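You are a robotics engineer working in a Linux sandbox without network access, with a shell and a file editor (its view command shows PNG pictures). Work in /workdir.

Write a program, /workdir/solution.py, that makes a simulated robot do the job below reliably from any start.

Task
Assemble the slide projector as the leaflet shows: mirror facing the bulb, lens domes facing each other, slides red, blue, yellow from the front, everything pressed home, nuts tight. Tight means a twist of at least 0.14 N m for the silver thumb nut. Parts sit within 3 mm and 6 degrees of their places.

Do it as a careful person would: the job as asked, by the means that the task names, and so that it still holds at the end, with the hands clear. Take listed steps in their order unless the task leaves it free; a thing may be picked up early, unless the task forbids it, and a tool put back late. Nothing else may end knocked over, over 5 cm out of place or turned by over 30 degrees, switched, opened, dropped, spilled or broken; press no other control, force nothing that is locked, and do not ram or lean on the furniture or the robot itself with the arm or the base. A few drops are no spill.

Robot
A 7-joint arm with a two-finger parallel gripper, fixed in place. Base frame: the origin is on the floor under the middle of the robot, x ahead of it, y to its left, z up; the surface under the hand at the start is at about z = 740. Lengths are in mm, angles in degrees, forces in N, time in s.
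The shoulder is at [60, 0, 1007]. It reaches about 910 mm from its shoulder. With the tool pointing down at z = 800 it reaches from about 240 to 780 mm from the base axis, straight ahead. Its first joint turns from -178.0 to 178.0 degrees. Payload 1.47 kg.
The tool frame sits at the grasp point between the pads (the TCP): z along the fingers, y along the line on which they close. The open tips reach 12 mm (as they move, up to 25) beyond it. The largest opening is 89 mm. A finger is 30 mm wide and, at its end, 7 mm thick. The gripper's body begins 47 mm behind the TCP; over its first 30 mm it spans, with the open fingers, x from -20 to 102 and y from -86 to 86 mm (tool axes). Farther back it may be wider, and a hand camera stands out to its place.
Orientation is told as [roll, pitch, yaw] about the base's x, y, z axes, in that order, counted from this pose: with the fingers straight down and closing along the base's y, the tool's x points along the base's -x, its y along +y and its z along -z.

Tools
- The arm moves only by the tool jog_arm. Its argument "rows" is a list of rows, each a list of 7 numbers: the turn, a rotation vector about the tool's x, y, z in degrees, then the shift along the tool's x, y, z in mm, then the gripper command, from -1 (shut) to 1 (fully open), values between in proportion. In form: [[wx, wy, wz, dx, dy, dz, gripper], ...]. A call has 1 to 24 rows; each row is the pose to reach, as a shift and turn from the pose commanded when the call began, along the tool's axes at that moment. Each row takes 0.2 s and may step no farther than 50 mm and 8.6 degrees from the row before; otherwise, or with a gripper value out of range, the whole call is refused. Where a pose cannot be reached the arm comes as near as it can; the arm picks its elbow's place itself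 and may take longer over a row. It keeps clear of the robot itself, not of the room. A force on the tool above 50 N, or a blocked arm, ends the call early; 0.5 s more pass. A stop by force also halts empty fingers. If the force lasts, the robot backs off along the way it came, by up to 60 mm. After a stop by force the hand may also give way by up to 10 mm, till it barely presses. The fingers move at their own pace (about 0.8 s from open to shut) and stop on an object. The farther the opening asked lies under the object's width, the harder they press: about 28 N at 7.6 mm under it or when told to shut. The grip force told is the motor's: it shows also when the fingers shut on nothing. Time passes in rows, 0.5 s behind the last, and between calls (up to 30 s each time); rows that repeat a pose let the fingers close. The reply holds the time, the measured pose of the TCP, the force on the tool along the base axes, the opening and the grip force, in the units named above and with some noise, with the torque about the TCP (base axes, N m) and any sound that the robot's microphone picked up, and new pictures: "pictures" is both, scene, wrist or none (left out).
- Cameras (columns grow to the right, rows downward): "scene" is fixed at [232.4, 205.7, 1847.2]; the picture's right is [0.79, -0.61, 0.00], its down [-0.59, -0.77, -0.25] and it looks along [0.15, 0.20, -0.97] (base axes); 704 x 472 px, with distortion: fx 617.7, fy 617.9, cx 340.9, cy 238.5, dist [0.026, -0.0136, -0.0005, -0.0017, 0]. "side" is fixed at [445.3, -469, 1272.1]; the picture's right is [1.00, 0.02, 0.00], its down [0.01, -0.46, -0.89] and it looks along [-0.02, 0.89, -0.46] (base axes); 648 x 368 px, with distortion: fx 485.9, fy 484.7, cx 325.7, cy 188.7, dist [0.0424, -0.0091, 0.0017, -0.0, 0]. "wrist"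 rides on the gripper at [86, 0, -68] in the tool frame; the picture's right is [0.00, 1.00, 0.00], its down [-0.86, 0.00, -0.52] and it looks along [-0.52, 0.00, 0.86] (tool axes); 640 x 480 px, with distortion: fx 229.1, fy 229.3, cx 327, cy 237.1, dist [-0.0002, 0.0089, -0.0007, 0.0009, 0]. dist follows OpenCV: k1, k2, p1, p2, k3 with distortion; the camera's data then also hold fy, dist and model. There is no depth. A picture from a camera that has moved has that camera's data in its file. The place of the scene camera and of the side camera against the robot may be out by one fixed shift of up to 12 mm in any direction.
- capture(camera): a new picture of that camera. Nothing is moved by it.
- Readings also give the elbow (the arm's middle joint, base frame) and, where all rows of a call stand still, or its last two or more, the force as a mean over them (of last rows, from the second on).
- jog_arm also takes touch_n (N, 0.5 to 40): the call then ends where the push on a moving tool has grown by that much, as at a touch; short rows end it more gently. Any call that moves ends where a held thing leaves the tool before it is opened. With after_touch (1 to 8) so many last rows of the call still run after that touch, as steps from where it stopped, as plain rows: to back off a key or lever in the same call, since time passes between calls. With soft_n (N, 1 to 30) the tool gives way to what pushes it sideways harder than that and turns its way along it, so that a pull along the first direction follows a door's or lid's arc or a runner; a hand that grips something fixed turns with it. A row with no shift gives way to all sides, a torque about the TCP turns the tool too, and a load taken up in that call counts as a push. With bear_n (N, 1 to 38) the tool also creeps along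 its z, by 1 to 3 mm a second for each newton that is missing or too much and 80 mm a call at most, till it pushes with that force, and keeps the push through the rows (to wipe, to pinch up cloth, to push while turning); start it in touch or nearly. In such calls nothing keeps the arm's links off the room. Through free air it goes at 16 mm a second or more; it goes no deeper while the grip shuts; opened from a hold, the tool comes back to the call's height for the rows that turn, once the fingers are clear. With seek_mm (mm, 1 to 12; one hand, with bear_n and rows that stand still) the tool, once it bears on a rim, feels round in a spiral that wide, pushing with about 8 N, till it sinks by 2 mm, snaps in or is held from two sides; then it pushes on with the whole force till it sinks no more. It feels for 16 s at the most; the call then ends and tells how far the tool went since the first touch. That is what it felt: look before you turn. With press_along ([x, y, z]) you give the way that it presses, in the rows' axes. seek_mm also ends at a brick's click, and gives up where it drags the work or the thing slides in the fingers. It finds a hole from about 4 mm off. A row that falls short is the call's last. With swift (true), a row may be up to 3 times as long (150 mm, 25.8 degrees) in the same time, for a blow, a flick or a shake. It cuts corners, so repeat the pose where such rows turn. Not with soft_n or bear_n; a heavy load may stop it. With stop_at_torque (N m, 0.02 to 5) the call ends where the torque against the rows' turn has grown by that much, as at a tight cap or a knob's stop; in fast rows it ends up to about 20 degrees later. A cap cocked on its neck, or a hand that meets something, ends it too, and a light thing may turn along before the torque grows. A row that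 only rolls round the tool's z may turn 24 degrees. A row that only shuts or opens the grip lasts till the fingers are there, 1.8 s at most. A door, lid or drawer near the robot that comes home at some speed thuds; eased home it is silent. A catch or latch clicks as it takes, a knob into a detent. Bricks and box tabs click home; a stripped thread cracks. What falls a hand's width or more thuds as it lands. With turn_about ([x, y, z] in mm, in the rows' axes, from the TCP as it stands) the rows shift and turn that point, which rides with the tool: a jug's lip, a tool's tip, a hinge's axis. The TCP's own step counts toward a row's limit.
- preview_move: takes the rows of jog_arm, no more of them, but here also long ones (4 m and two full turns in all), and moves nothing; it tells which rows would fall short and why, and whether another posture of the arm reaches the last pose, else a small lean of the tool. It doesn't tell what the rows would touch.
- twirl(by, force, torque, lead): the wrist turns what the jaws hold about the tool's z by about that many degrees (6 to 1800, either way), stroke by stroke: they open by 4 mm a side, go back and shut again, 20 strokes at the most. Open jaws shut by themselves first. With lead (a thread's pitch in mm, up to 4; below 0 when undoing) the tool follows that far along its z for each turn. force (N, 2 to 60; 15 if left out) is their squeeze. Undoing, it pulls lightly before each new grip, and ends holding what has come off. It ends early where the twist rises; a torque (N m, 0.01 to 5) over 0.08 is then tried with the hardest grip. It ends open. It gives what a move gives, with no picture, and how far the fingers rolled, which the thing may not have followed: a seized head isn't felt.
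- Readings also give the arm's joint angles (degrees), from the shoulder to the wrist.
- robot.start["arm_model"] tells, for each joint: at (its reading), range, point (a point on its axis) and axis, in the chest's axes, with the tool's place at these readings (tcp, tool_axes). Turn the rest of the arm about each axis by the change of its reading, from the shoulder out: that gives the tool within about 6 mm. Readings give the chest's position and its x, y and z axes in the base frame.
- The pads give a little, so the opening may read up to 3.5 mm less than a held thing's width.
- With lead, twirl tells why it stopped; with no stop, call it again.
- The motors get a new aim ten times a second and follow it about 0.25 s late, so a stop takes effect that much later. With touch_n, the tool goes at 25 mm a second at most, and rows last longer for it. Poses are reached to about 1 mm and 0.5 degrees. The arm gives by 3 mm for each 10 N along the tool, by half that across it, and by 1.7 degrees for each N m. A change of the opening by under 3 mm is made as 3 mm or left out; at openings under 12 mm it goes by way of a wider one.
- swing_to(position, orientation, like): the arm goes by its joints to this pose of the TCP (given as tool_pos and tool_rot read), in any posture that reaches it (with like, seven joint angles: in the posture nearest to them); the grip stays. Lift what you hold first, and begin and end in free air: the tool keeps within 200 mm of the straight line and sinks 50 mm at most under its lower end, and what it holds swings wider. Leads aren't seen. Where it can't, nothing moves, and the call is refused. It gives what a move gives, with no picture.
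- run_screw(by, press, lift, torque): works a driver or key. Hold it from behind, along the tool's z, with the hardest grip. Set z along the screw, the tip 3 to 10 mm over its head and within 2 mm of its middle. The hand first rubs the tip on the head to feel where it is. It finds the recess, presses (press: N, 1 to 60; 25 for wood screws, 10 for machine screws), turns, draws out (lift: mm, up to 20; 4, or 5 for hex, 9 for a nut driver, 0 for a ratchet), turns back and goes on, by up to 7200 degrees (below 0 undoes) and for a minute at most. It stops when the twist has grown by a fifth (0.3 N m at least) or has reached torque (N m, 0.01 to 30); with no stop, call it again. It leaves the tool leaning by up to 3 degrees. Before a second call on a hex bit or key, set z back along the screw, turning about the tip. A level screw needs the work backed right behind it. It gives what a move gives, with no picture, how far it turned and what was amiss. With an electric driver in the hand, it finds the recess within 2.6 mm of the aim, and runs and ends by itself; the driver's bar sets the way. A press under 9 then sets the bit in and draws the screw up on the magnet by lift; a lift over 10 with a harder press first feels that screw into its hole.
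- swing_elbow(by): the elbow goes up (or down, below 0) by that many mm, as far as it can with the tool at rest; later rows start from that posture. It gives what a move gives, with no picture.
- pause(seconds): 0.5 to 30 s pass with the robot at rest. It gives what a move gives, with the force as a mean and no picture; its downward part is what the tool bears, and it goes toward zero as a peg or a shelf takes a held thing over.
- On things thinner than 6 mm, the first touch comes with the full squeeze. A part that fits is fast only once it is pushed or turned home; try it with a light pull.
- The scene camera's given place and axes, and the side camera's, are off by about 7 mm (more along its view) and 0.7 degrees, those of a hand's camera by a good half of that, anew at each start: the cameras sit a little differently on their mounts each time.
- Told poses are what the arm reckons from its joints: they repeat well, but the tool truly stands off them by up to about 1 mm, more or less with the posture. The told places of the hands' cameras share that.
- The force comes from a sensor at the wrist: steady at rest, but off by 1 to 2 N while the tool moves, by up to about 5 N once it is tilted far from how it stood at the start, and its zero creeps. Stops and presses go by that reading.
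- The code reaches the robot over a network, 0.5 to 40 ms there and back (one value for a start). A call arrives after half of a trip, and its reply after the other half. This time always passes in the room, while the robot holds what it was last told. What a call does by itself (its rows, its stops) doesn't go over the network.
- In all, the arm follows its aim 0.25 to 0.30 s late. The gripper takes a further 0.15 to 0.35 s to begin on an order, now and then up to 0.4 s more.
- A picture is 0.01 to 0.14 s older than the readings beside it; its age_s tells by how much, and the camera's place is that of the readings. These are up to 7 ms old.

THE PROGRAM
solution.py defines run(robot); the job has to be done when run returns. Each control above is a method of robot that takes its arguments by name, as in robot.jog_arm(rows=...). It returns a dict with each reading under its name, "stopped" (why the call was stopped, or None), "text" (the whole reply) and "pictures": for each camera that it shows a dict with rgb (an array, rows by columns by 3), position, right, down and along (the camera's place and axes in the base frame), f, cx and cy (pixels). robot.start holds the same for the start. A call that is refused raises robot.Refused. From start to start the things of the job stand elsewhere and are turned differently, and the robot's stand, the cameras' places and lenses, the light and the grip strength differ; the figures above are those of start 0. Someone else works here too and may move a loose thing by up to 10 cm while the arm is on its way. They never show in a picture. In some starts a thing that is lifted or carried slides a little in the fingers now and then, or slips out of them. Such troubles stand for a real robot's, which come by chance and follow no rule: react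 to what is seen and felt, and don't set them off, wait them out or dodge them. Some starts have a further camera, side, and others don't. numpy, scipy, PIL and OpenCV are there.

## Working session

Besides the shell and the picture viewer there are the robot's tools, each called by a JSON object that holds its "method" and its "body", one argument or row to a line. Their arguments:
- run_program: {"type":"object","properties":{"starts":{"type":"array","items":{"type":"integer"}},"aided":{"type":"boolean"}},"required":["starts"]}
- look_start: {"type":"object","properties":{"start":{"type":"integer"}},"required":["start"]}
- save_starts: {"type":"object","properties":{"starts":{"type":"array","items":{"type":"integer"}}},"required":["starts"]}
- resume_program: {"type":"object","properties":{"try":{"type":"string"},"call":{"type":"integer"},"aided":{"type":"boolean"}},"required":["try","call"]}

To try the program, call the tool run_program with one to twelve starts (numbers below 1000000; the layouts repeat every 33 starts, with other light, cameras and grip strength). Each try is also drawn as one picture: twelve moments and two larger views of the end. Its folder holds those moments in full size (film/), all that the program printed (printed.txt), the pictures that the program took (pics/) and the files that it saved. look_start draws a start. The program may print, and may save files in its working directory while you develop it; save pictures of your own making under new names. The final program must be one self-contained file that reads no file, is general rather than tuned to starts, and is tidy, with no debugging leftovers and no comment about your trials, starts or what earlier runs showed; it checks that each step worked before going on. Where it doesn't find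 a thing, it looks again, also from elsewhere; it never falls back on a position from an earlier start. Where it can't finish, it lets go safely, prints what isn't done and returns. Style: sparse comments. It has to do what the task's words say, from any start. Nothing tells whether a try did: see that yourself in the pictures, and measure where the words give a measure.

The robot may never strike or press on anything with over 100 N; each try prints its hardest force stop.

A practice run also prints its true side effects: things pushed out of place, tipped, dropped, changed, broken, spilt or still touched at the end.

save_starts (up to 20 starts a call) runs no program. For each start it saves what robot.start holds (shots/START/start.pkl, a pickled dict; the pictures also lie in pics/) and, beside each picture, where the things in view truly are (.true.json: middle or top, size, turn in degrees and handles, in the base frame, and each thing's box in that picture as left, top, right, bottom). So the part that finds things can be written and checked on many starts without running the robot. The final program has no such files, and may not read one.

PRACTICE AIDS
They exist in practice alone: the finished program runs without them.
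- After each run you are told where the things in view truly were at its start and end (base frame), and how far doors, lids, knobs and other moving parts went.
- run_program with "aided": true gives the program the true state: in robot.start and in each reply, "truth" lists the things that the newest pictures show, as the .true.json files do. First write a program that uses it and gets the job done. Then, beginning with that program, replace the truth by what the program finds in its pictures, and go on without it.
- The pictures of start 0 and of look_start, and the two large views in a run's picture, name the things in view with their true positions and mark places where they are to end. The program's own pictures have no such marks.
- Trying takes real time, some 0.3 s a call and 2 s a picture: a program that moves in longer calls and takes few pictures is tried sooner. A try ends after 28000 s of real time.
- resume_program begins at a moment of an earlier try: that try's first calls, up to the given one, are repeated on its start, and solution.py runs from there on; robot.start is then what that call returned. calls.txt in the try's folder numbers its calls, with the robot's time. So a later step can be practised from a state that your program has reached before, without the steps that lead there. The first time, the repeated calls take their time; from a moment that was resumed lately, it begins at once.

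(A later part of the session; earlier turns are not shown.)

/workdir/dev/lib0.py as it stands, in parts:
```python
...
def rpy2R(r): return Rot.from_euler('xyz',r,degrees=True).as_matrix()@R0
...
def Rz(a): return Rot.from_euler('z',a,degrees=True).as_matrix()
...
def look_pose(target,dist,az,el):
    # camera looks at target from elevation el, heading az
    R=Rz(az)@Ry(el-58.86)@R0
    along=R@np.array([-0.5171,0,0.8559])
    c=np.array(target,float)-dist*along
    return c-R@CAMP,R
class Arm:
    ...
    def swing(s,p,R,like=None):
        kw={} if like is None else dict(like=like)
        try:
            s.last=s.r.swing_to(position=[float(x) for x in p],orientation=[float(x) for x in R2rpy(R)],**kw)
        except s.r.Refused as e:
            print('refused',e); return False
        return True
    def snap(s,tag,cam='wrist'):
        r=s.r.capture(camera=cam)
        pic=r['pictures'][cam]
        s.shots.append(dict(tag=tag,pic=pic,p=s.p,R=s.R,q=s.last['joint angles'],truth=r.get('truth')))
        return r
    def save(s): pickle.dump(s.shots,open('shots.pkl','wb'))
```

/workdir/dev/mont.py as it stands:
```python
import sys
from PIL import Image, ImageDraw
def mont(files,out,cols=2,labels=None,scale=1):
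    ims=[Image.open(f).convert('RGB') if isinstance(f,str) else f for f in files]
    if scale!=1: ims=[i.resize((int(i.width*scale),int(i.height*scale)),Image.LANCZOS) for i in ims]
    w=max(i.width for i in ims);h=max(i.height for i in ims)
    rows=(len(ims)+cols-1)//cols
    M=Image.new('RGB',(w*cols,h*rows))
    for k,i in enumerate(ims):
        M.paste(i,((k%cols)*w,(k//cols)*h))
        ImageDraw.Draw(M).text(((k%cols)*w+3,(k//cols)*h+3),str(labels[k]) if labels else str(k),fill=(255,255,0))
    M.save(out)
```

```bash
cd /workdir; ls runs/003_start0 runs/003_start0/pics; cat runs/003_start0/calls.txt | head -30; python3 -c "
import pickle
from PIL import Image
S=pickle.load(open('runs/003_start0/shots.pkl','rb'))
print(S[0]['truth'])
for s in S: print(s['tag'], s['pic']['position'], s['pic']['age_s'])
Image.fromarray(S[1]['pic']['rgb']).resize((1280,960),Image.LANCZOS).save('/tmp/a.png')
Image.fromarray(S[0]['pic']['rgb']).resize((1280,960),Image.LANCZOS).save('/tmp/b.png')
"
```

```text
runs/003_start0:
calls.txt
film
film.png
pics
printed.txt
shots.pkl
solution.py

runs/003_start0/pics:
000_scene.json
000_scene.png
000_side.json
000_side.png
000_wrist.json
000_wrist.png
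001_scene.json
001_scene.png
003_wrist.json
003_wrist.png
005_wrist.json
005_wrist.png
008_wrist.json
008_wrist.png
011_wrist.json
011_wrist.png
014_wrist.json
014_wrist.png
018_wrist.json
018_wrist.png
020_wrist.json
020_wrist.png
1 0.1 s capture
2 2.3 s swing_to
3 2.3 s capture
4 4.1 s swing_to
5 4.1 s capture
6 5.7 s swing_to
7 5.7 s capture
8 7.5 s swing_to
9 7.5 s capture
10 8.6 s swing_to
11 8.6 s capture
12 15.2 s swing_to
13 15.3 s capture
14 19.7 s swing_to
15 19.7 s capture
[{'name': 'projector bed', 'centre': [444.0, 421.0, 788.0], 'size': [320.0, 136.0, 96.0], 'yaw': -34.0, 'tilt': 0, 'foot_top_z': [740.0, 836.0]}, {'name': 'black-framed mirror', 'centre': [134.0, 636.0, 779.0], 'size': [8.0, 56.0, 60.0], 'yaw': -45.0, 'tilt': 0, 'foot_top_z': [749.0, 809.0]}, {'name': 'condenser lens', 'centre': [101.0, 670.0, 779.0], 'size': [14.0, 56.0, 60.0], 'yaw': -45.0, 'tilt': 0, 'foot_top_z': [749.0, 809.0]}, {'name': 'condenser lens', 'centre': [172.0, 599.0, 779.0], 'size': [14.0, 56.0, 60.0], 'yaw': -45.0, 'tilt': 0, 'foot_top_z': [749.0, 809.0]}, {'name': 'green heat filter', 'centre': [205.0, 566.0, 779.0], 'size': [8.0, 56.0, 60.0], 'yaw': -45.0, 'tilt': 0, 'foot_top_z': [749.0, 809.0]}, {'name': 'red lamp house', 'centre': [217.0, 828.0, 795.0], 'size': [155.0, 77.0, 96.0], 'yaw': 143.0, 'tilt': 5, 'foot_top_z': [740.0, 849.0]}, {'name': 'cream slide carrier', 'centre': [691.0, 278.0, 770.0], 'size': [16.0, 178.0, 43.0], 'yaw': -42.0, 'tilt': 0, 'foot_top_z': [749.0, 792.0]}, {'name': 'red glass slide', 'centre': [591.0, 189.0, 774.0], 'size': [3.0, 50.0, 50.0], 'yaw': -44.0, 'tilt': 0, 'foot_top_z': [749.0, 799.0]}, {'name': 'blue glass slide', 'centre': [620.0, 161.0, 774.0], 'size': [3.0, 50.0, 50.0], 'yaw': -44.0, 'tilt': 0, 'foot_top_z': [749.0, 799.0]},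 {'name': 'yellow glass slide', 'centre': [562.0, 217.0, 774.0], 'size': [3.0, 50.0, 50.0], 'yaw': -44.0, 'tilt': 0, 'foot_top_z': [749.0, 799.0]}, {'name': 'black lens barrel', 'centre': [785.0, 251.0, 774.0], 'size': [68.0, 51.0, 51.0], 'yaw': -44.0, 'tilt': 4, 'foot_top_z': [747.0, 802.0]}, {'name': 'brass strap', 'centre': [690.0, 205.0, 761.0], 'size': [22.0, 92.0, 8.0], 'yaw': -44.0, 'tilt': 0, 'foot_top_z': [757.0, 765.0]}, {'name': 'projector bulb', 'centre': [238.0, 532.0, 780.0], 'size': [24.0, 24.0, 58.0], 'yaw': -45.0, 'tilt': 0, 'foot_top_z': [751.0, 809.0]}, {'name': 'black chimney cowl', 'centre': [65.0, 702.0, 756.0], 'size': [41.0, 41.0, 21.0], 'yaw': 67.0, 'tilt': 16, 'foot_top_z': [738.0, 773.0]}, {'name': 'cream tilt knob', 'centre': [751.0, 106.0, 758.0], 'size': [28.0, 28.0, 18.0], 'yaw': 89.0, 'tilt': 0, 'foot_top_z': [749.0, 767.0]}, {'name': 'silver thumb nut', 'centre': [663.0, 113.0, 755.0], 'size': [22.0, 22.0, 12.0], 'yaw': -44.0, 'tilt': 0, 'foot_top_z': [749.0, 761.0]}]
bed [ 418.6  382.  1026.6] 0.046
leaf [ 474.5  423.5 1083.9] 0.025
bed0 [308.9 413.1 942.4] 0.021
bed1 [398.1 354.2 942.3] 0.04
bed2 [488.  293.1 943.2] 0.021
bede [507.9 378.1 977.4] 0.037
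bedf [379.7 463.2 976.5] 0.043
```

View /tmp/a.png

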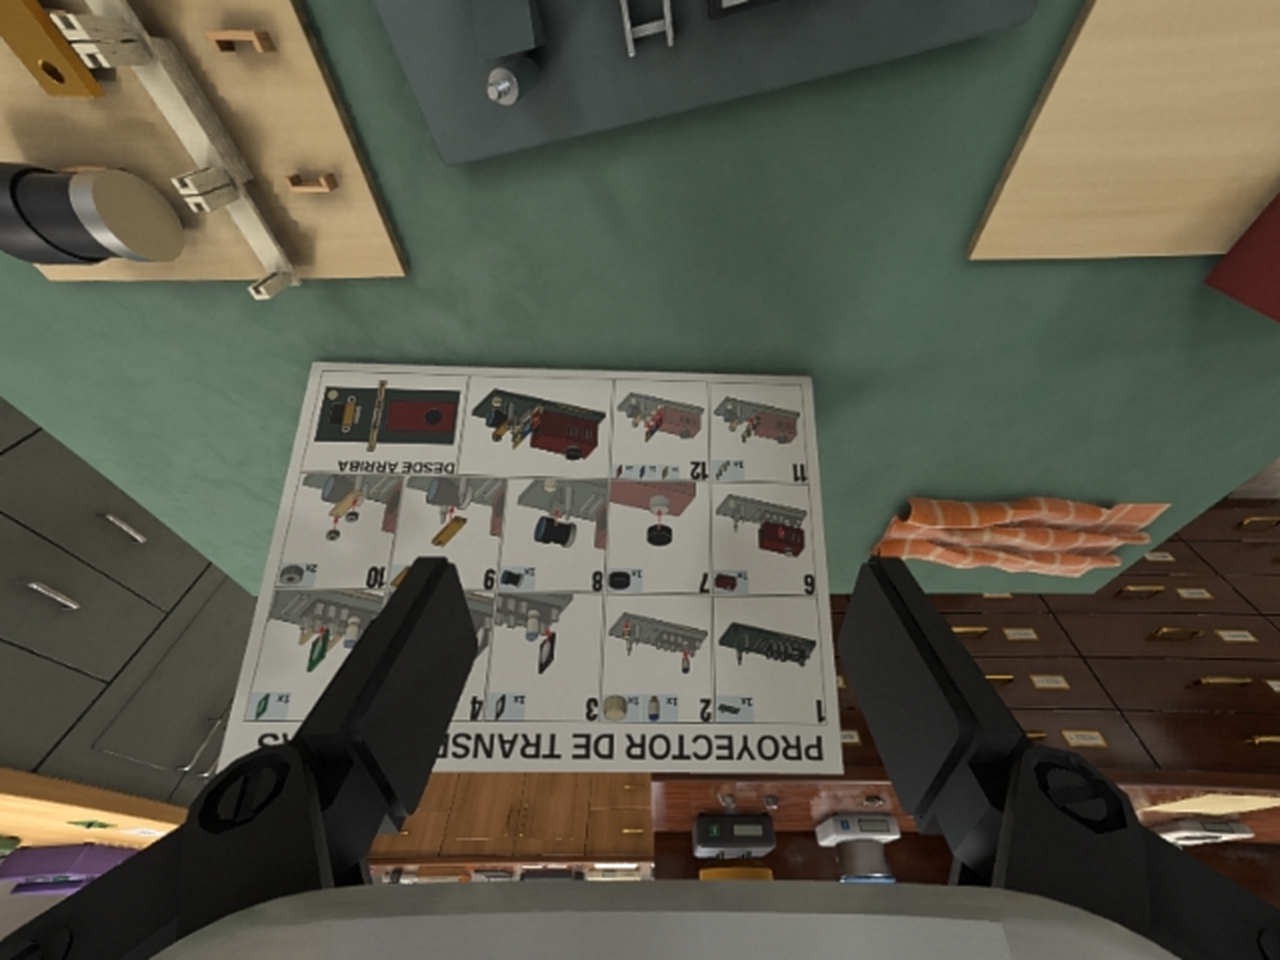

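View /tmp/b.png

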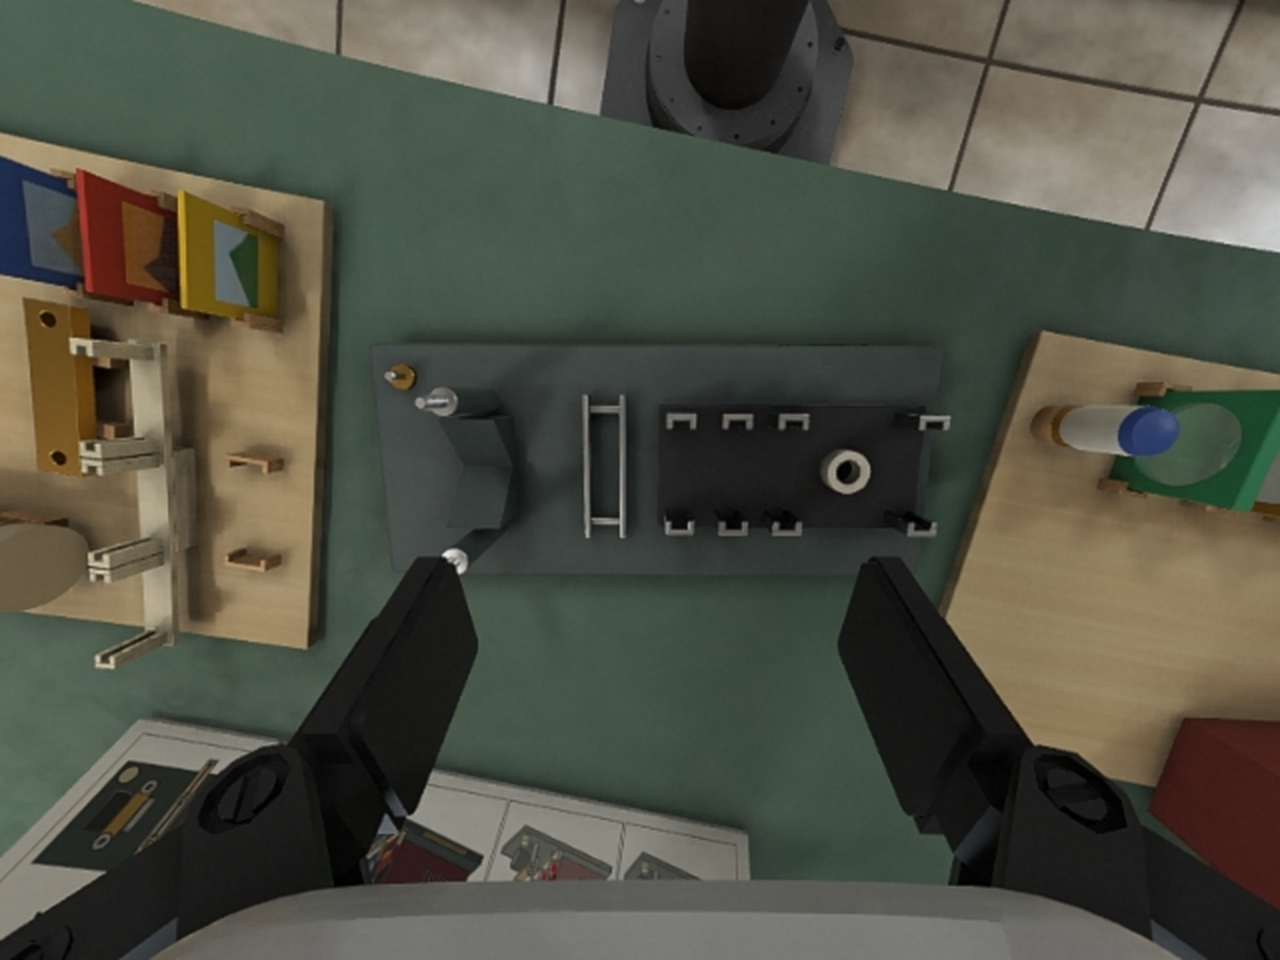

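```bash
cd /workdir; cat > dev/kin.py <<'E'
import numpy as np
from scipy.spatial.transform import Rotation as Rot
def rodr(a,t):
    K=np.array([[0,-a[2],a[1]],[a[2],0,-a[0]],[-a[1],a[0],0]])
    return np.eye(3)+np.sin(t)*K+(1-np.cos(t))*K@K
class Kin:
    def __init__(s,start):
        m=start['arm_model']; C=np.array(start['chest axes']).T; o=np.array(start['chest position'])
        s.at=np.array(m['at']); s.lim=np.array(m['range'])
        s.pt=np.array(m['point'])@C.T+o; s.ax=np.array(m['axis'])@C.T
        s.ax/=np.linalg.norm(s.ax,axis=1)[:,None]
        s.tcp=C@np.array(m['tcp'])+o
        u,_,v=np.linalg.svd(C@np.array(m['tool_axes']).T); s.Rt=u@v
    def fk(s,q,full=False):
        R=np.eye(3); t=np.zeros(3); P=[];A=[]
        for i in range(7):
            P.append(R@s.pt[i]+t); A.append(R@s.ax[i])
            Ri=rodr(s.ax[i],np.radians(q[i]-s.at[i]))
            t=t+R@(s.pt[i]-Ri@s.pt[i]); R=R@Ri
        p=R@s.tcp+t
        return (p,R@s.Rt,np.array(P),np.array(A)) if full else (p,R@s.Rt)
E
python3 -c "
import sys,pickle; sys.path.insert(0,'dev')
from kin import *
from lib0 import *
np.set_printoptions(precision=2,suppress=True)
for i in [0,1,2,3,16,33]:
    st=pickle.load(open(f'shots/{i}/start.pkl','rb')); K=Kin(st)
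    p,R,P,A=K.fk(np.zeros(7),True); print(i,p,st['chest position']); 
    if i==0: print(R,P,A)
st=pickle.load(open(f'shots/0/start.pkl','rb')); K=Kin(st)
for s in pickle.load(open('runs/003_start0/shots.pkl','rb')):
    p,R=K.fk(s['q']); print(p-s['p'],np.degrees(Rot.from_matrix(R@s['R'].T).as_rotvec()), s['R'].T@(s['pic']['position']-s['p']), s['R'].T@s['pic']['along'])
for i in range(40):
    st=pickle.load(open(f'shots/{i}/start.pkl','rb')); w=st['pictures']['wrist']; R=rpy2R(st['tool_rot'])
    if i<12: print(i,R.T@(w['position']-st['tool_pos']),R.T@w['along'],w['f'],w['rgb'].shape,st['pictures']['scene']['rgb'].shape,st['pictures']['scene']['f'],st['pictures'].get('side',{}).get('position'))
"

```

```text
0 [ -41.08    0.12 1889.46] [-0.1, -0.0, 1007.1]
[[-1. -0.  0.]
 [ 0. -1.  0.]
 [ 0.  0.  1.]] [[  59.9     0.   1007.1 ]
 [  59.9     0.   1007.1 ]
 [  59.9     0.04 1300.11]
 [ 112.42   -0.03 1300.14]
 [  34.93   -0.02 1642.61]
 [  34.93   -0.02 1642.61]
 [ -41.09    0.06 1739.66]] [[ 0.  0.  1.]
 [-0.  1.  0.]
 [ 0.  0.  1.]
 [ 0.  1. -0.]
 [ 0.  0.  1.]
 [ 0.  1. -0.]
 [ 0.  0.  1.]]
1 [ -41.08   -0.09 1889.29] [-0.1, -0.1, 1006.9]
2 [ -41.11    0.33 1889.27] [-0.2, 0.3, 1007.0]
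3 [ -40.89    0.03 1889.32] [0.1, -0.0, 1007.0]
16 [ -40.74   -0.13 1889.38] [0.1, 0.0, 1007.0]
33 [ -40.78   -0.08 1889.42] [0.1, -0.1, 1007.1]
[-0.49 -0.04 -0.72] [-0.12  0.1   0.02] [ 87.49  -0.53 -68.18] [-0.52 -0.    0.86]
[-0.77  0.61  0.14] [-0.04 -0.03  0.09] [ 87.51  -0.65 -67.96] [-0.52 -0.    0.86]
[-0.57  0.2   0.01] [-0.07  0.    0.06] [ 87.28  -0.37 -68.47] [-0.52  0.    0.86]
[-0.68  0.13 -0.22] [-0.03  0.06  0.09] [ 87.55  -0.59 -67.84] [-0.52  0.    0.86]
[-0.49  0.7  -0.35] [-0.03 -0.04  0.08] [ 87.58  -0.49 -67.94] [-0.52 -0.    0.86]
[ 0.31 -0.48  0.1 ] [-0.06 -0.06 -0.04] [ 87.76  -0.52 -68.25] [-0.52 -0.    0.86]
[-0.23 -0.03  0.07] [ 0.04  0.07 -0.  ] [ 87.81  -0.67 -67.89] [-0.52  0.    0.86]
0 [ 87.7  -0.3 -68.1] [-0.52  0.    0.86] 229.1 (480, 640, 3) (472, 704, 3) 617.7 [ 445.3 -469.  1272.1]
1 [ 87.62  -0.6  -67.85] [-0.52  0.    0.86] 229.1 (480, 640, 3) (472, 704, 3) 641.3 [ 421.4 -534.9 1100.5]
2 [ 87.5   -0.54 -68.1 ] [-0.52  0.    0.86] 229.1 (480, 640, 3) (472, 704, 3) 645.5 [ 537.3 -530.1 1061.5]
3 [ 87.22  -0.5  -68.05] [-0.52  0.    0.86] 229.1 (480, 640, 3) (472, 704, 3) 567.8 [ 885.4 -692.1 1364.4]
4 [ 87.5   -0.55 -67.8 ] [-0.52 -0.    0.86] 229.1 (480, 640, 3) (472, 704, 3) 616.6 [ 798.7 -495.7 1096. ]
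5 [ 87.8  -0.4 -68.3] [-0.52  0.    0.86] 229.1 (480, 640, 3) (472, 704, 3) 645.5 [ 802.6 -433.2 1143.3]
6 [ 87.4  -0.3 -68. ] [-0.52  0.    0.86] 229.1 (480, 640, 3) (472, 704, 3) 532.2 [-543.3  492.9 1154. ]
7 [ 87.52  -0.17 -67.95] [-0.52 -0.    0.86] 229.1 (480, 640, 3) (472, 704, 3) 556.7 [ 418.3 -525.6 1127.7]
8 [ 87.6   -0.65 -68.  ] [-0.52  0.    0.86] 229.1 (480, 640, 3) (472, 704, 3) 559.6 [ 353.2 -479.6 1181.3]
9 [ 87.8  -0.3 -67.7] [-0.52 -0.    0.86] 229.1 (480, 640, 3) (472, 704, 3) 515.1 [ 343.  -473.  1126.6]
10 [ 87.6  -0.3 -68.1] [-0.52  0.    0.86] 229.1 (480, 640, 3) (472, 704, 3) 589.4 [-520.3  388.8 1064.9]
11 [ 87.4   -0.55 -67.8 ] [-0.52 -0.    0.86] 229.1 (480, 640, 3) (472, 704, 3) 626.3 [ 886.1 -695.2 1193.9]
```

```bash
cd /workdir; cat >> dev/kin.py <<'E'
    def ik(s,p,R,q0,n=60):
        q=np.array(q0,float)
        for it in range(n):
            pp,RR,P,A=s.fk(q,True)
            e=np.r_[p-pp,200*Rot.from_matrix(R@RR.T).as_rotvec()]
            if np.linalg.norm(e)<0.3 and it>12: break
            J=np.vstack([np.cross(A,pp-P).T,200*A.T])
            Ji=J.T@np.linalg.inv(J@J.T+25*np.eye(6))
            z=np.zeros(7); z[2]=-np.radians(q[2])*0.3 if it<n-15 and it<12 else 0
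            dq=np.degrees(Ji@e+(np.eye(7)-Ji@J)@z)
            dq*=min(1,20/np.abs(dq).max())
            q=np.clip(q+dq,s.lim[:,0]+3,s.lim[:,1]-3)
        return q,np.linalg.norm(e)
    def solve(s,p,R):
        az=np.degrees(np.arctan2(p[1],p[0]-60)); best=None
        yaw=np.degrees(np.arctan2(R[1,0],R[0,0]))
        j7=(az-yaw+180)%360-180
        for j in (j7,j7-np.sign(j7)*360):
            q,e=s.ik(p,R,[az,20,0,90,0,70,np.clip(j,-170,170)])
            if e<0.5 and (best is None or abs(q[2])<abs(best[2])): best=q
        return best
E
cat dev/lib0.py dev/kin.py > solution.py; cat >> solution.py <<'E'
def run(robot):
    a=Arm(robot); K=Kin(robot.start)
    def view(tag,t,d,az,el):
        p,R=look_pose(t,d,az,el)
        q=K.solve(p,R)
        if q is None: print(tag,'no ik',np.round(p)); return
        cur=a.p
        if cur[2]<930:
            up=a.R.T@np.array([0,0,930-cur[2]]); n=int(np.ceil((930-cur[2])/45))
            a.last=robot.jog_arm(rows=[[0,0,0,*(up*(k+1)/n),1] for k in range(n)])
        ph=p.copy(); ph[2]=max(p[2],930)
        qh=K.solve(ph,R)
        if qh is not None and a.swing(ph,R,[float(x) for x in qh]):
            if ph[2]>p[2]:
                up=a.R.T@(p-ph); n=int(np.ceil((ph[2]-p[2])/45))
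                a.last=robot.jog_arm(rows=[[0,0,0,*(up*(k+1)/n),1] for k in range(n)])
            a.last=robot.pause(seconds=0.5)
            print(tag,np.round(p-a.p,1),np.round(np.array(a.last['joint angles'])),a.last['t'],a.last['stopped'])
            a.snap(tag)
    bed=np.array([444,421,770.])
    ex=Rz(-34)[:,0]; ey=Rz(-34)[:,1]
    for k,u in enumerate([-110,-30,40,110]):
        view('bedN%d'%k,bed+u*ex,185,56+25*(1 if k<2 else -1),55)
        view('bedF%d'%k,bed+u*ex,185,236,70)
    view('bedE0',bed-90*ex,190,-34,55)
    view('bedE1',bed+90*ex,190,146,55)
    view('bedE2',bed+90*ex,190,-34,55)
    view('bedE3',bed-90*ex,190,146,55)
    view('bedT0',bed-70*ex,170,236,90)
    view('bedT1',bed+80*ex,170,236,90)
    a.save()
E
```

```text
(no output)
```

{"method": "run_program", "body": {
  "starts": [0]
}}

```text
start 0: the program ran to its end; ended at 84 s after 64 calls; force stops 0; side effects: none; picture: runs/004_start0/film.png
truly, at the start (base frame, mm): projector bed middle [444.0, 421.0, 788.0], turned -34.0 degrees; black-framed mirror middle [134.0, 636.0, 779.0], turned -45.0 degrees; condenser lens middle [101.0, 670.0, 779.0], turned -45.0 degrees; condenser lens middle [172.0, 599.0, 779.0], turned -45.0 degrees; green heat filter middle [205.0, 566.0, 779.0], turned -45.0 degrees; red lamp house middle [217.0, 828.0, 795.0], turned 143.0 degrees; cream slide carrier middle [691.0, 278.0, 770.0], turned -42.0 degrees; red glass slide middle [591.0, 189.0, 774.0], turned -44.0 degrees; blue glass slide middle [620.0, 161.0, 774.0], turned -44.0 degrees; yellow glass slide middle [562.0, 217.0, 774.0], turned -44.0 degrees; black lens barrel middle [785.0, 251.0, 774.0], turned -44.0 degrees; brass strap middle [690.0, 205.0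, 761.0], turned -44.0 degrees; projector bulb middle [238.0, 532.0, 780.0], turned -45.0 degrees; black chimney cowl middle [65.0, 702.0, 756.0], turned 67.0 degrees; cream tilt knob middle [751.0, 106.0, 758.0], turned 89.0 degrees; silver thumb nut middle [663.0, 113.0, 755.0], turned -44.0 degrees
truly, at the end (base frame, mm): projector bed middle [444.0, 421.0, 788.0], turned -34.0 degrees; black-framed mirror middle [134.0, 636.0, 779.0], turned -45.0 degrees; condenser lens middle [101.0, 670.0, 779.0], turned -45.0 degrees; condenser lens middle [172.0, 599.0, 779.0], turned -45.0 degrees; green heat filter middle [205.0, 566.0, 779.0], turned -45.0 degrees; red lamp house middle [217.0, 828.0, 795.0], turned 143.0 degrees; cream slide carrier middle [691.0, 278.0, 770.0], turned -42.0 degrees; red glass slide middle [591.0, 189.0, 774.0], turned -44.0 degrees; blue glass slide middle [620.0, 161.0, 774.0], turned -44.0 degrees; yellow glass slide middle [562.0, 217.0, 774.0], turned -44.0 degrees; black lens barrel middle [785.0, 251.0, 774.0], turned -44.0 degrees; brass strap middle [690.0, 205.0, 761.0], turned -44.0 degrees; projector bulb middle [238.0, 532.0, 780.0], turned -45.0 degrees; black chimney cowl middle [65.0, 702.0, 756.0], turned 67.0 degrees; cream tilt knob middle [751.0, 106.0, 758.0], turned 89.0 degrees; silver thumb nut middle [663.0, 113.0, 755.0], turned -44.0 degrees
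bedN0 [-0.1  0.4  0.2] [ 57.  20.   1. 111.   2.  46. 155.] 8.4 None
bedF0 [ 0.1 -0.1  0.2] [ 55.  17.   4. 117.  -3.  35.   5.] 15.2 None
bedN1 [ 0.2  0.6 -0.1] [ 50.  20.  -1. 110.   3.  46. 146.] 21.9 None
bedF1 [-0.1  0.5 -0.1] [ 48.  17.   2. 117.   1.  35.  -7.] 28.8 None
bedN2 [-0.1  0.   0.1] [  42.   22.    2.  108.   -3.   46. -165.] 35.8 None
bedF2 [ 0.   0.5 -0.2] [ 44.  19.  -1. 114.   5.  36. -17.] 42.6 None
bedF3 [ 0.1 -0.  -0.1] [ 37.  22.  -2. 109.   7.  38. -25.] 46.6 None
bedE0 [ 0.2  0.1 -0.1] [ 58.  24.   3. 102.  -6.  54. -82.] 51.7 None
bedE1 [ 0.2 -0.3 -0.4] [36. 31.  0. 92.  4. 59. 68.] 58.5 None
bedE2 [0.1 0.3 0.1] [  39.   27.    4.   98.   -7.   54. -100.] 65.5 None
bedE3 [ 0.5 -0.3 -0.3] [ 53.  24.   1. 103.   4.  54.  85.] 73.0 None
bedT0 [ 0.1  0.4 -0.4] [ 50.  12.   5. 142.   5.  -5.  -6.] 78.7 None
bedT1 [0.7 0.3 0. ] [ 34.  16.   9. 131.  55.   6. -68.] 83.6 None
```

```bash
cd /workdir; cat > dev/show.py <<'E'
import sys,pickle; sys.path.insert(0,'/workdir/dev')
from mont import mont
from PIL import Image
def show(run,tags,out,cols=2,crop=(90,40,570,400),scale=1.6):
    S=pickle.load(open(f'/workdir/runs/{run}/shots.pkl','rb'))
    S=[s for t in tags for s in S if s['tag']==t]
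    mont([Image.fromarray(s['pic']['rgb']).crop(crop) for s in S],out,cols,[s['tag'] for s in S],scale)
E
python3 -c "
import sys; sys.path.insert(0,'dev')
from show import show
show('004_start0',['bedN0','bedF0','bedN2','bedF3'],'/tmp/a.png',crop=(130,90,530,360),scale=2)
show('004_start0',['bedE0','bedE1','bedT0','bedT1'],'/tmp/b.png',crop=(130,90,530,360),scale=2)
"
```

```text
(no output)
```

View /tmp/a.png

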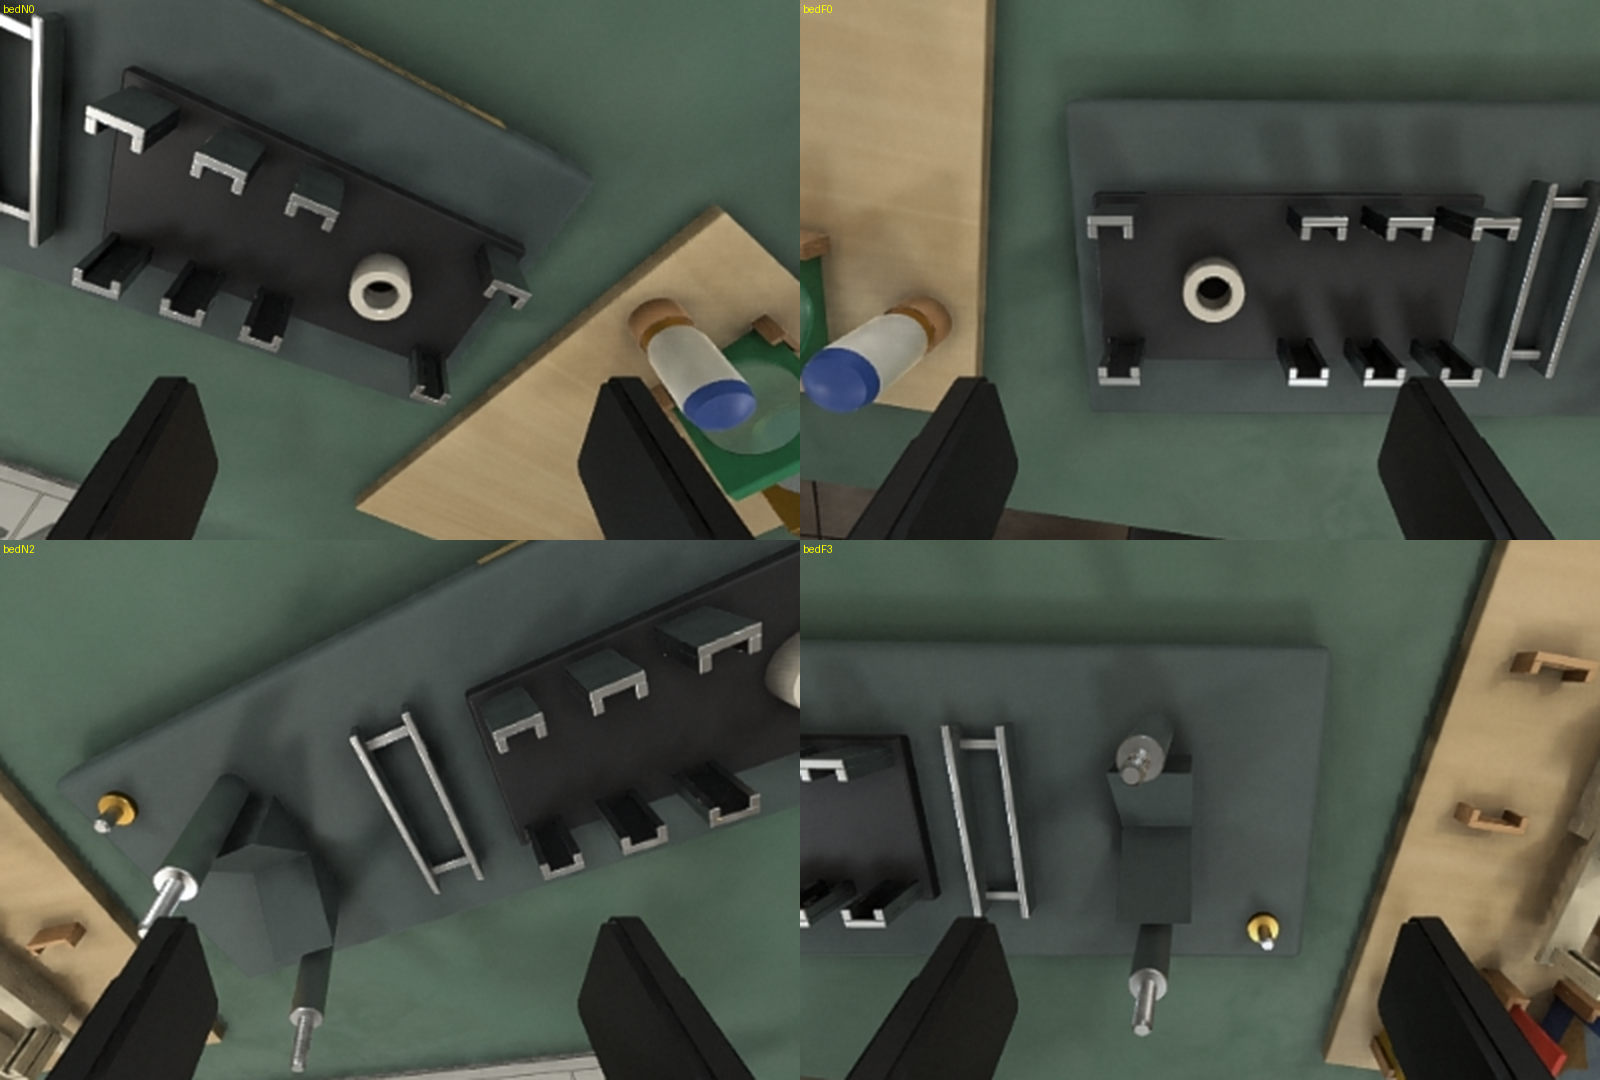

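View /tmp/b.png

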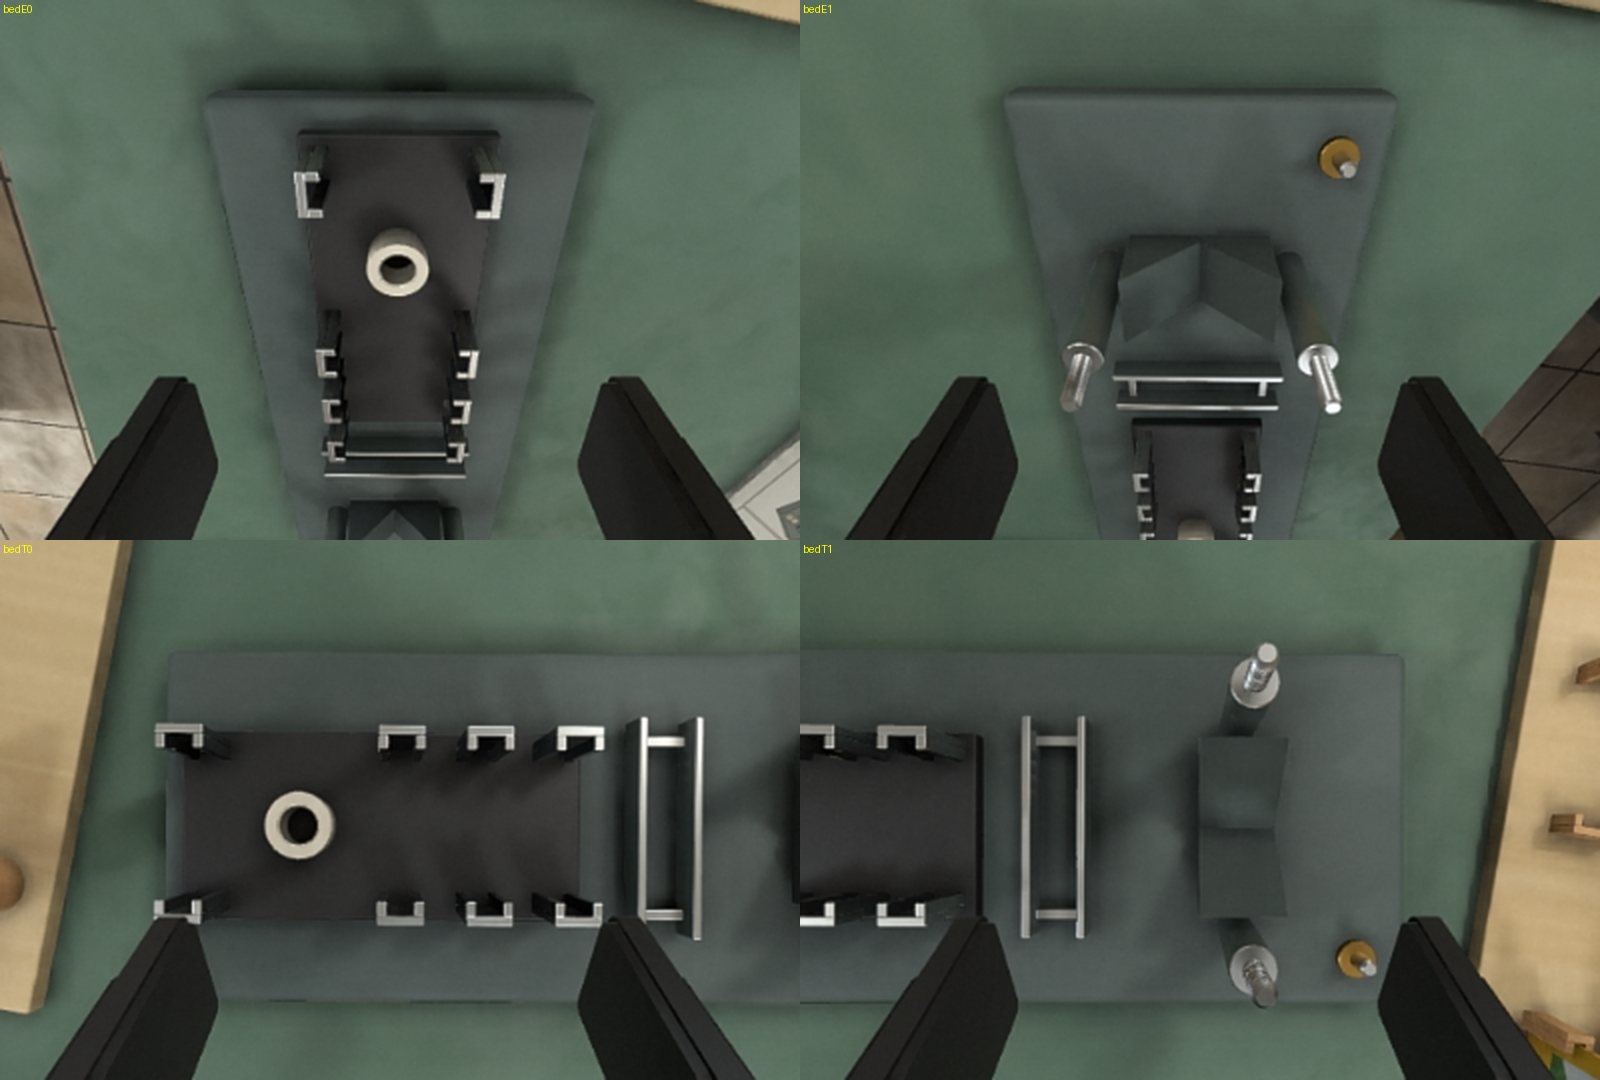

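```bash
cd /workdir; cat > dev/geo.py <<'E'
import numpy as np, cv2
def camR(p): 
    u,_,v=np.linalg.svd(np.array([p['right'],p['down'],p['along']]).T); return u@v
def Kmat(p): return np.array([[p['f'],0,p['cx']],[0,p.get('fy',p['f']),p['cy']],[0,0,1.]])
def ray(p,uv):
    n=cv2.undistortPoints(np.array(uv,float).reshape(-1,1,2),Kmat(p),np.array(p['dist'],float)).reshape(-1,2)
    d=np.c_[n,np.ones(len(n))]@camR(p).T
    return d/np.linalg.norm(d,axis=1)[:,None]
def onz(p,uv,z):
    d=ray(p,uv); return p['position']+d*((z-p['position'][2])/d[:,2])[:,None]
def tri(ps,uvs):
    A=np.zeros((3,3));b=np.zeros(3)
    for p,uv in zip(ps,uvs):
        d=ray(p,uv)[0]; M=np.eye(3)-np.outer(d,d); A+=M; b+=M@p['position']
    return np.linalg.solve(A,b)
E
python3 -c "
import sys,pickle; sys.path.insert(0,'dev')
from geo import *
S=pickle.load(open('runs/003_start0/shots.pkl','rb')); st=pickle.load(open('shots/0/start.pkl','rb'))
w=S[1]['pic']; sd=st['pictures']['side']
f=lambda x,y:(370+x/6,40+y/6)
for a,b in [((843,773),f(265,65)),((215,773),f(1290,275)),((811,377),f(0,735)),((312,363),f(900,1115))]:
    print(tri([w,sd],[(a[0]/2,a[1]/2),b]).round())
"

```

```text
[ 640.  769. 1012.]
[ 924.  470. 1010.]
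[533. 665. 759.]
[813. 368. 756.]
```

```bash
cd /workdir; cat > dev/view.py <<'E'
def mkview(robot,a,K,zsafe=930):
    def view(tag,t,d,az,el):
        p,R=look_pose(t,d,az,el)
        q=K.solve(p,R)
        if q is None: print(tag,'no ik',np.round(p)); return
        cur=a.p
        if cur[2]<zsafe-2:
            up=a.R.T@np.array([0,0,zsafe-cur[2]]); n=int(np.ceil((zsafe-cur[2])/45))
            a.last=robot.jog_arm(rows=[[0,0,0,*(up*(k+1)/n),1] for k in range(n)])
        ph=p.copy(); ph[2]=max(p[2],zsafe)
        qh=K.solve(ph,R)
        if qh is not None and a.swing(ph,R,[float(x) for x in qh]):
            if ph[2]>p[2]:
                up=a.R.T@(p-ph); n=int(np.ceil((ph[2]-p[2])/45))
                a.last=robot.jog_arm(rows=[[0,0,0,*(up*(k+1)/n),1] for k in range(n)])
            a.last=robot.pause(seconds=0.5)
            if a.last['stopped'] or np.linalg.norm(p-a.p)>2: print(tag,np.round(p-a.p,1),np.round(np.array(a.last['joint angles'])),a.last['t'],a.last['stopped'])
            a.snap(tag)
    return view
E
cat dev/lib0.py dev/kin.py dev/view.py > solution.py; cat >> solution.py <<'E'
def run(robot):
    a=Arm(robot); K=Kin(robot.start); view=mkview(robot,a,K)
    A=np.array([533,665,759.]);B=np.array([813,368,756.]);C=np.array([640,769,1012.])
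    for i,u in enumerate([0.2,0.5,0.8]):
        for j,v in enumerate([0.3,0.7]):
            view(f'leaf{i}{j}',A+u*(B-A)+v*(C-A),165,44,35 if j==0 else 28)
    # left board
    view('plA',[150,620,780],170,120,50)
    view('plB',[150,620,780],170,-45,50)
    view('plC',[150,620,780],170,225,65)
    view('plD',[100,670,780],165,-45,50)
    view('plE',[205,566,780],165,135,50)
    view('plF',[150,620,780],170,45+20,55)
    view('plG',[100,670,780],150,225,80)
    view('plH',[190,580,780],150,225,80)
    view('cowl',[65,702,756],160,20,50)
    view('hoA',[217,828,795],230,50,45)
    view('hoB',[217,828,795],230,100,40)
    view('hoC',[217,828,795],230,135,45)
    view('hoD',[217,828,795],230,10,45)
    view('hoE',[217,828,795],230,70,60)
    a.save()
E
```

```text
(no output)
```

{"method": "run_program", "body": {
  "starts": [0]
}}

```text
start 0: the program ran to its end; ended at 67 s after 44 calls; force stops 0; side effects: none; picture: runs/005_start0/film.png
truly, at the start (base frame, mm): projector bed middle [444.0, 421.0, 788.0], turned -34.0 degrees; black-framed mirror middle [134.0, 636.0, 779.0], turned -45.0 degrees; condenser lens middle [101.0, 670.0, 779.0], turned -45.0 degrees; condenser lens middle [172.0, 599.0, 779.0], turned -45.0 degrees; green heat filter middle [205.0, 566.0, 779.0], turned -45.0 degrees; red lamp house middle [217.0, 828.0, 795.0], turned 143.0 degrees; cream slide carrier middle [691.0, 278.0, 770.0], turned -42.0 degrees; red glass slide middle [591.0, 189.0, 774.0], turned -44.0 degrees; blue glass slide middle [620.0, 161.0, 774.0], turned -44.0 degrees; yellow glass slide middle [562.0, 217.0, 774.0], turned -44.0 degrees; black lens barrel middle [785.0, 251.0, 774.0], turned -44.0 degrees; brass strap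 middle [690.0, 205.0, 761.0], turned -44.0 degrees; projector bulb middle [238.0, 532.0, 780.0], turned -45.0 degrees; black chimney cowl middle [65.0, 702.0, 756.0], turned 67.0 degrees; cream tilt knob middle [751.0, 106.0, 758.0], turned 89.0 degrees; silver thumb nut middle [663.0, 113.0, 755.0], turned -44.0 degrees
truly, at the end (base frame, mm): projector bed middle [444.0, 421.0, 788.0], turned -34.0 degrees; black-framed mirror middle [134.0, 636.0, 779.0], turned -45.0 degrees; condenser lens middle [101.0, 670.0, 779.0], turned -45.0 degrees; condenser lens middle [172.0, 599.0, 779.0], turned -45.0 degrees; green heat filter middle [205.0, 566.0, 779.0], turned -45.0 degrees; red lamp house middle [217.0, 828.0, 795.0], turned 143.0 degrees; cream slide carrier middle [691.0, 278.0, 770.0], turned -42.0 degrees; red glass slide middle [591.0, 189.0, 774.0], turned -44.0 degrees; blue glass slide middle [620.0, 161.0, 774.0], turned -44.0 degrees; yellow glass slide middle [562.0, 217.0, 774.0], turned -44.0 degrees; black lens barrel middle [785.0, 251.0, 774.0], turned -44.0 degrees; brass strap middle [690.0, 205.0, 761.0], turned -44.0 degrees; projector bulb middle [238.0, 532.0, 780.0], turned -45.0 degrees; black chimney cowl middle [74.0, 750.0, 750.0], turned 80.0 degrees; cream tilt knob middle [751.0, 106.0, 758.0], turned 89.0 degrees; silver thumb nut middle [663.0, 113.0, 755.0], turned -44.0 degrees
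leaf00 no ik [600. 617. 902.]
leaf01 no ik [637. 653. 999.]
leaf10 no ik [684. 528. 901.]
leaf11 no ik [721. 564. 998.]
leaf20 no ik [768. 438. 900.]
leaf21 no ik [805. 475. 997.]
hoA no ik [177. 780. 912.]
hoC no ik [261. 784. 912.]
hoD no ik [155. 817. 912.]
hoE no ik [207. 799. 924.]
```

```bash
cd /workdir; python3 -c "
import sys; sys.path.insert(0,'dev')
from show import show
show('005_start0',['plA','plB','plC','plE'],'/tmp/a.png',crop=(130,90,530,360),scale=2)
show('005_start0',['plG','plH','cowl','hoB'],'/tmp/b.png',crop=(130,90,530,360),scale=2)
"
```

```text
(no output)
```

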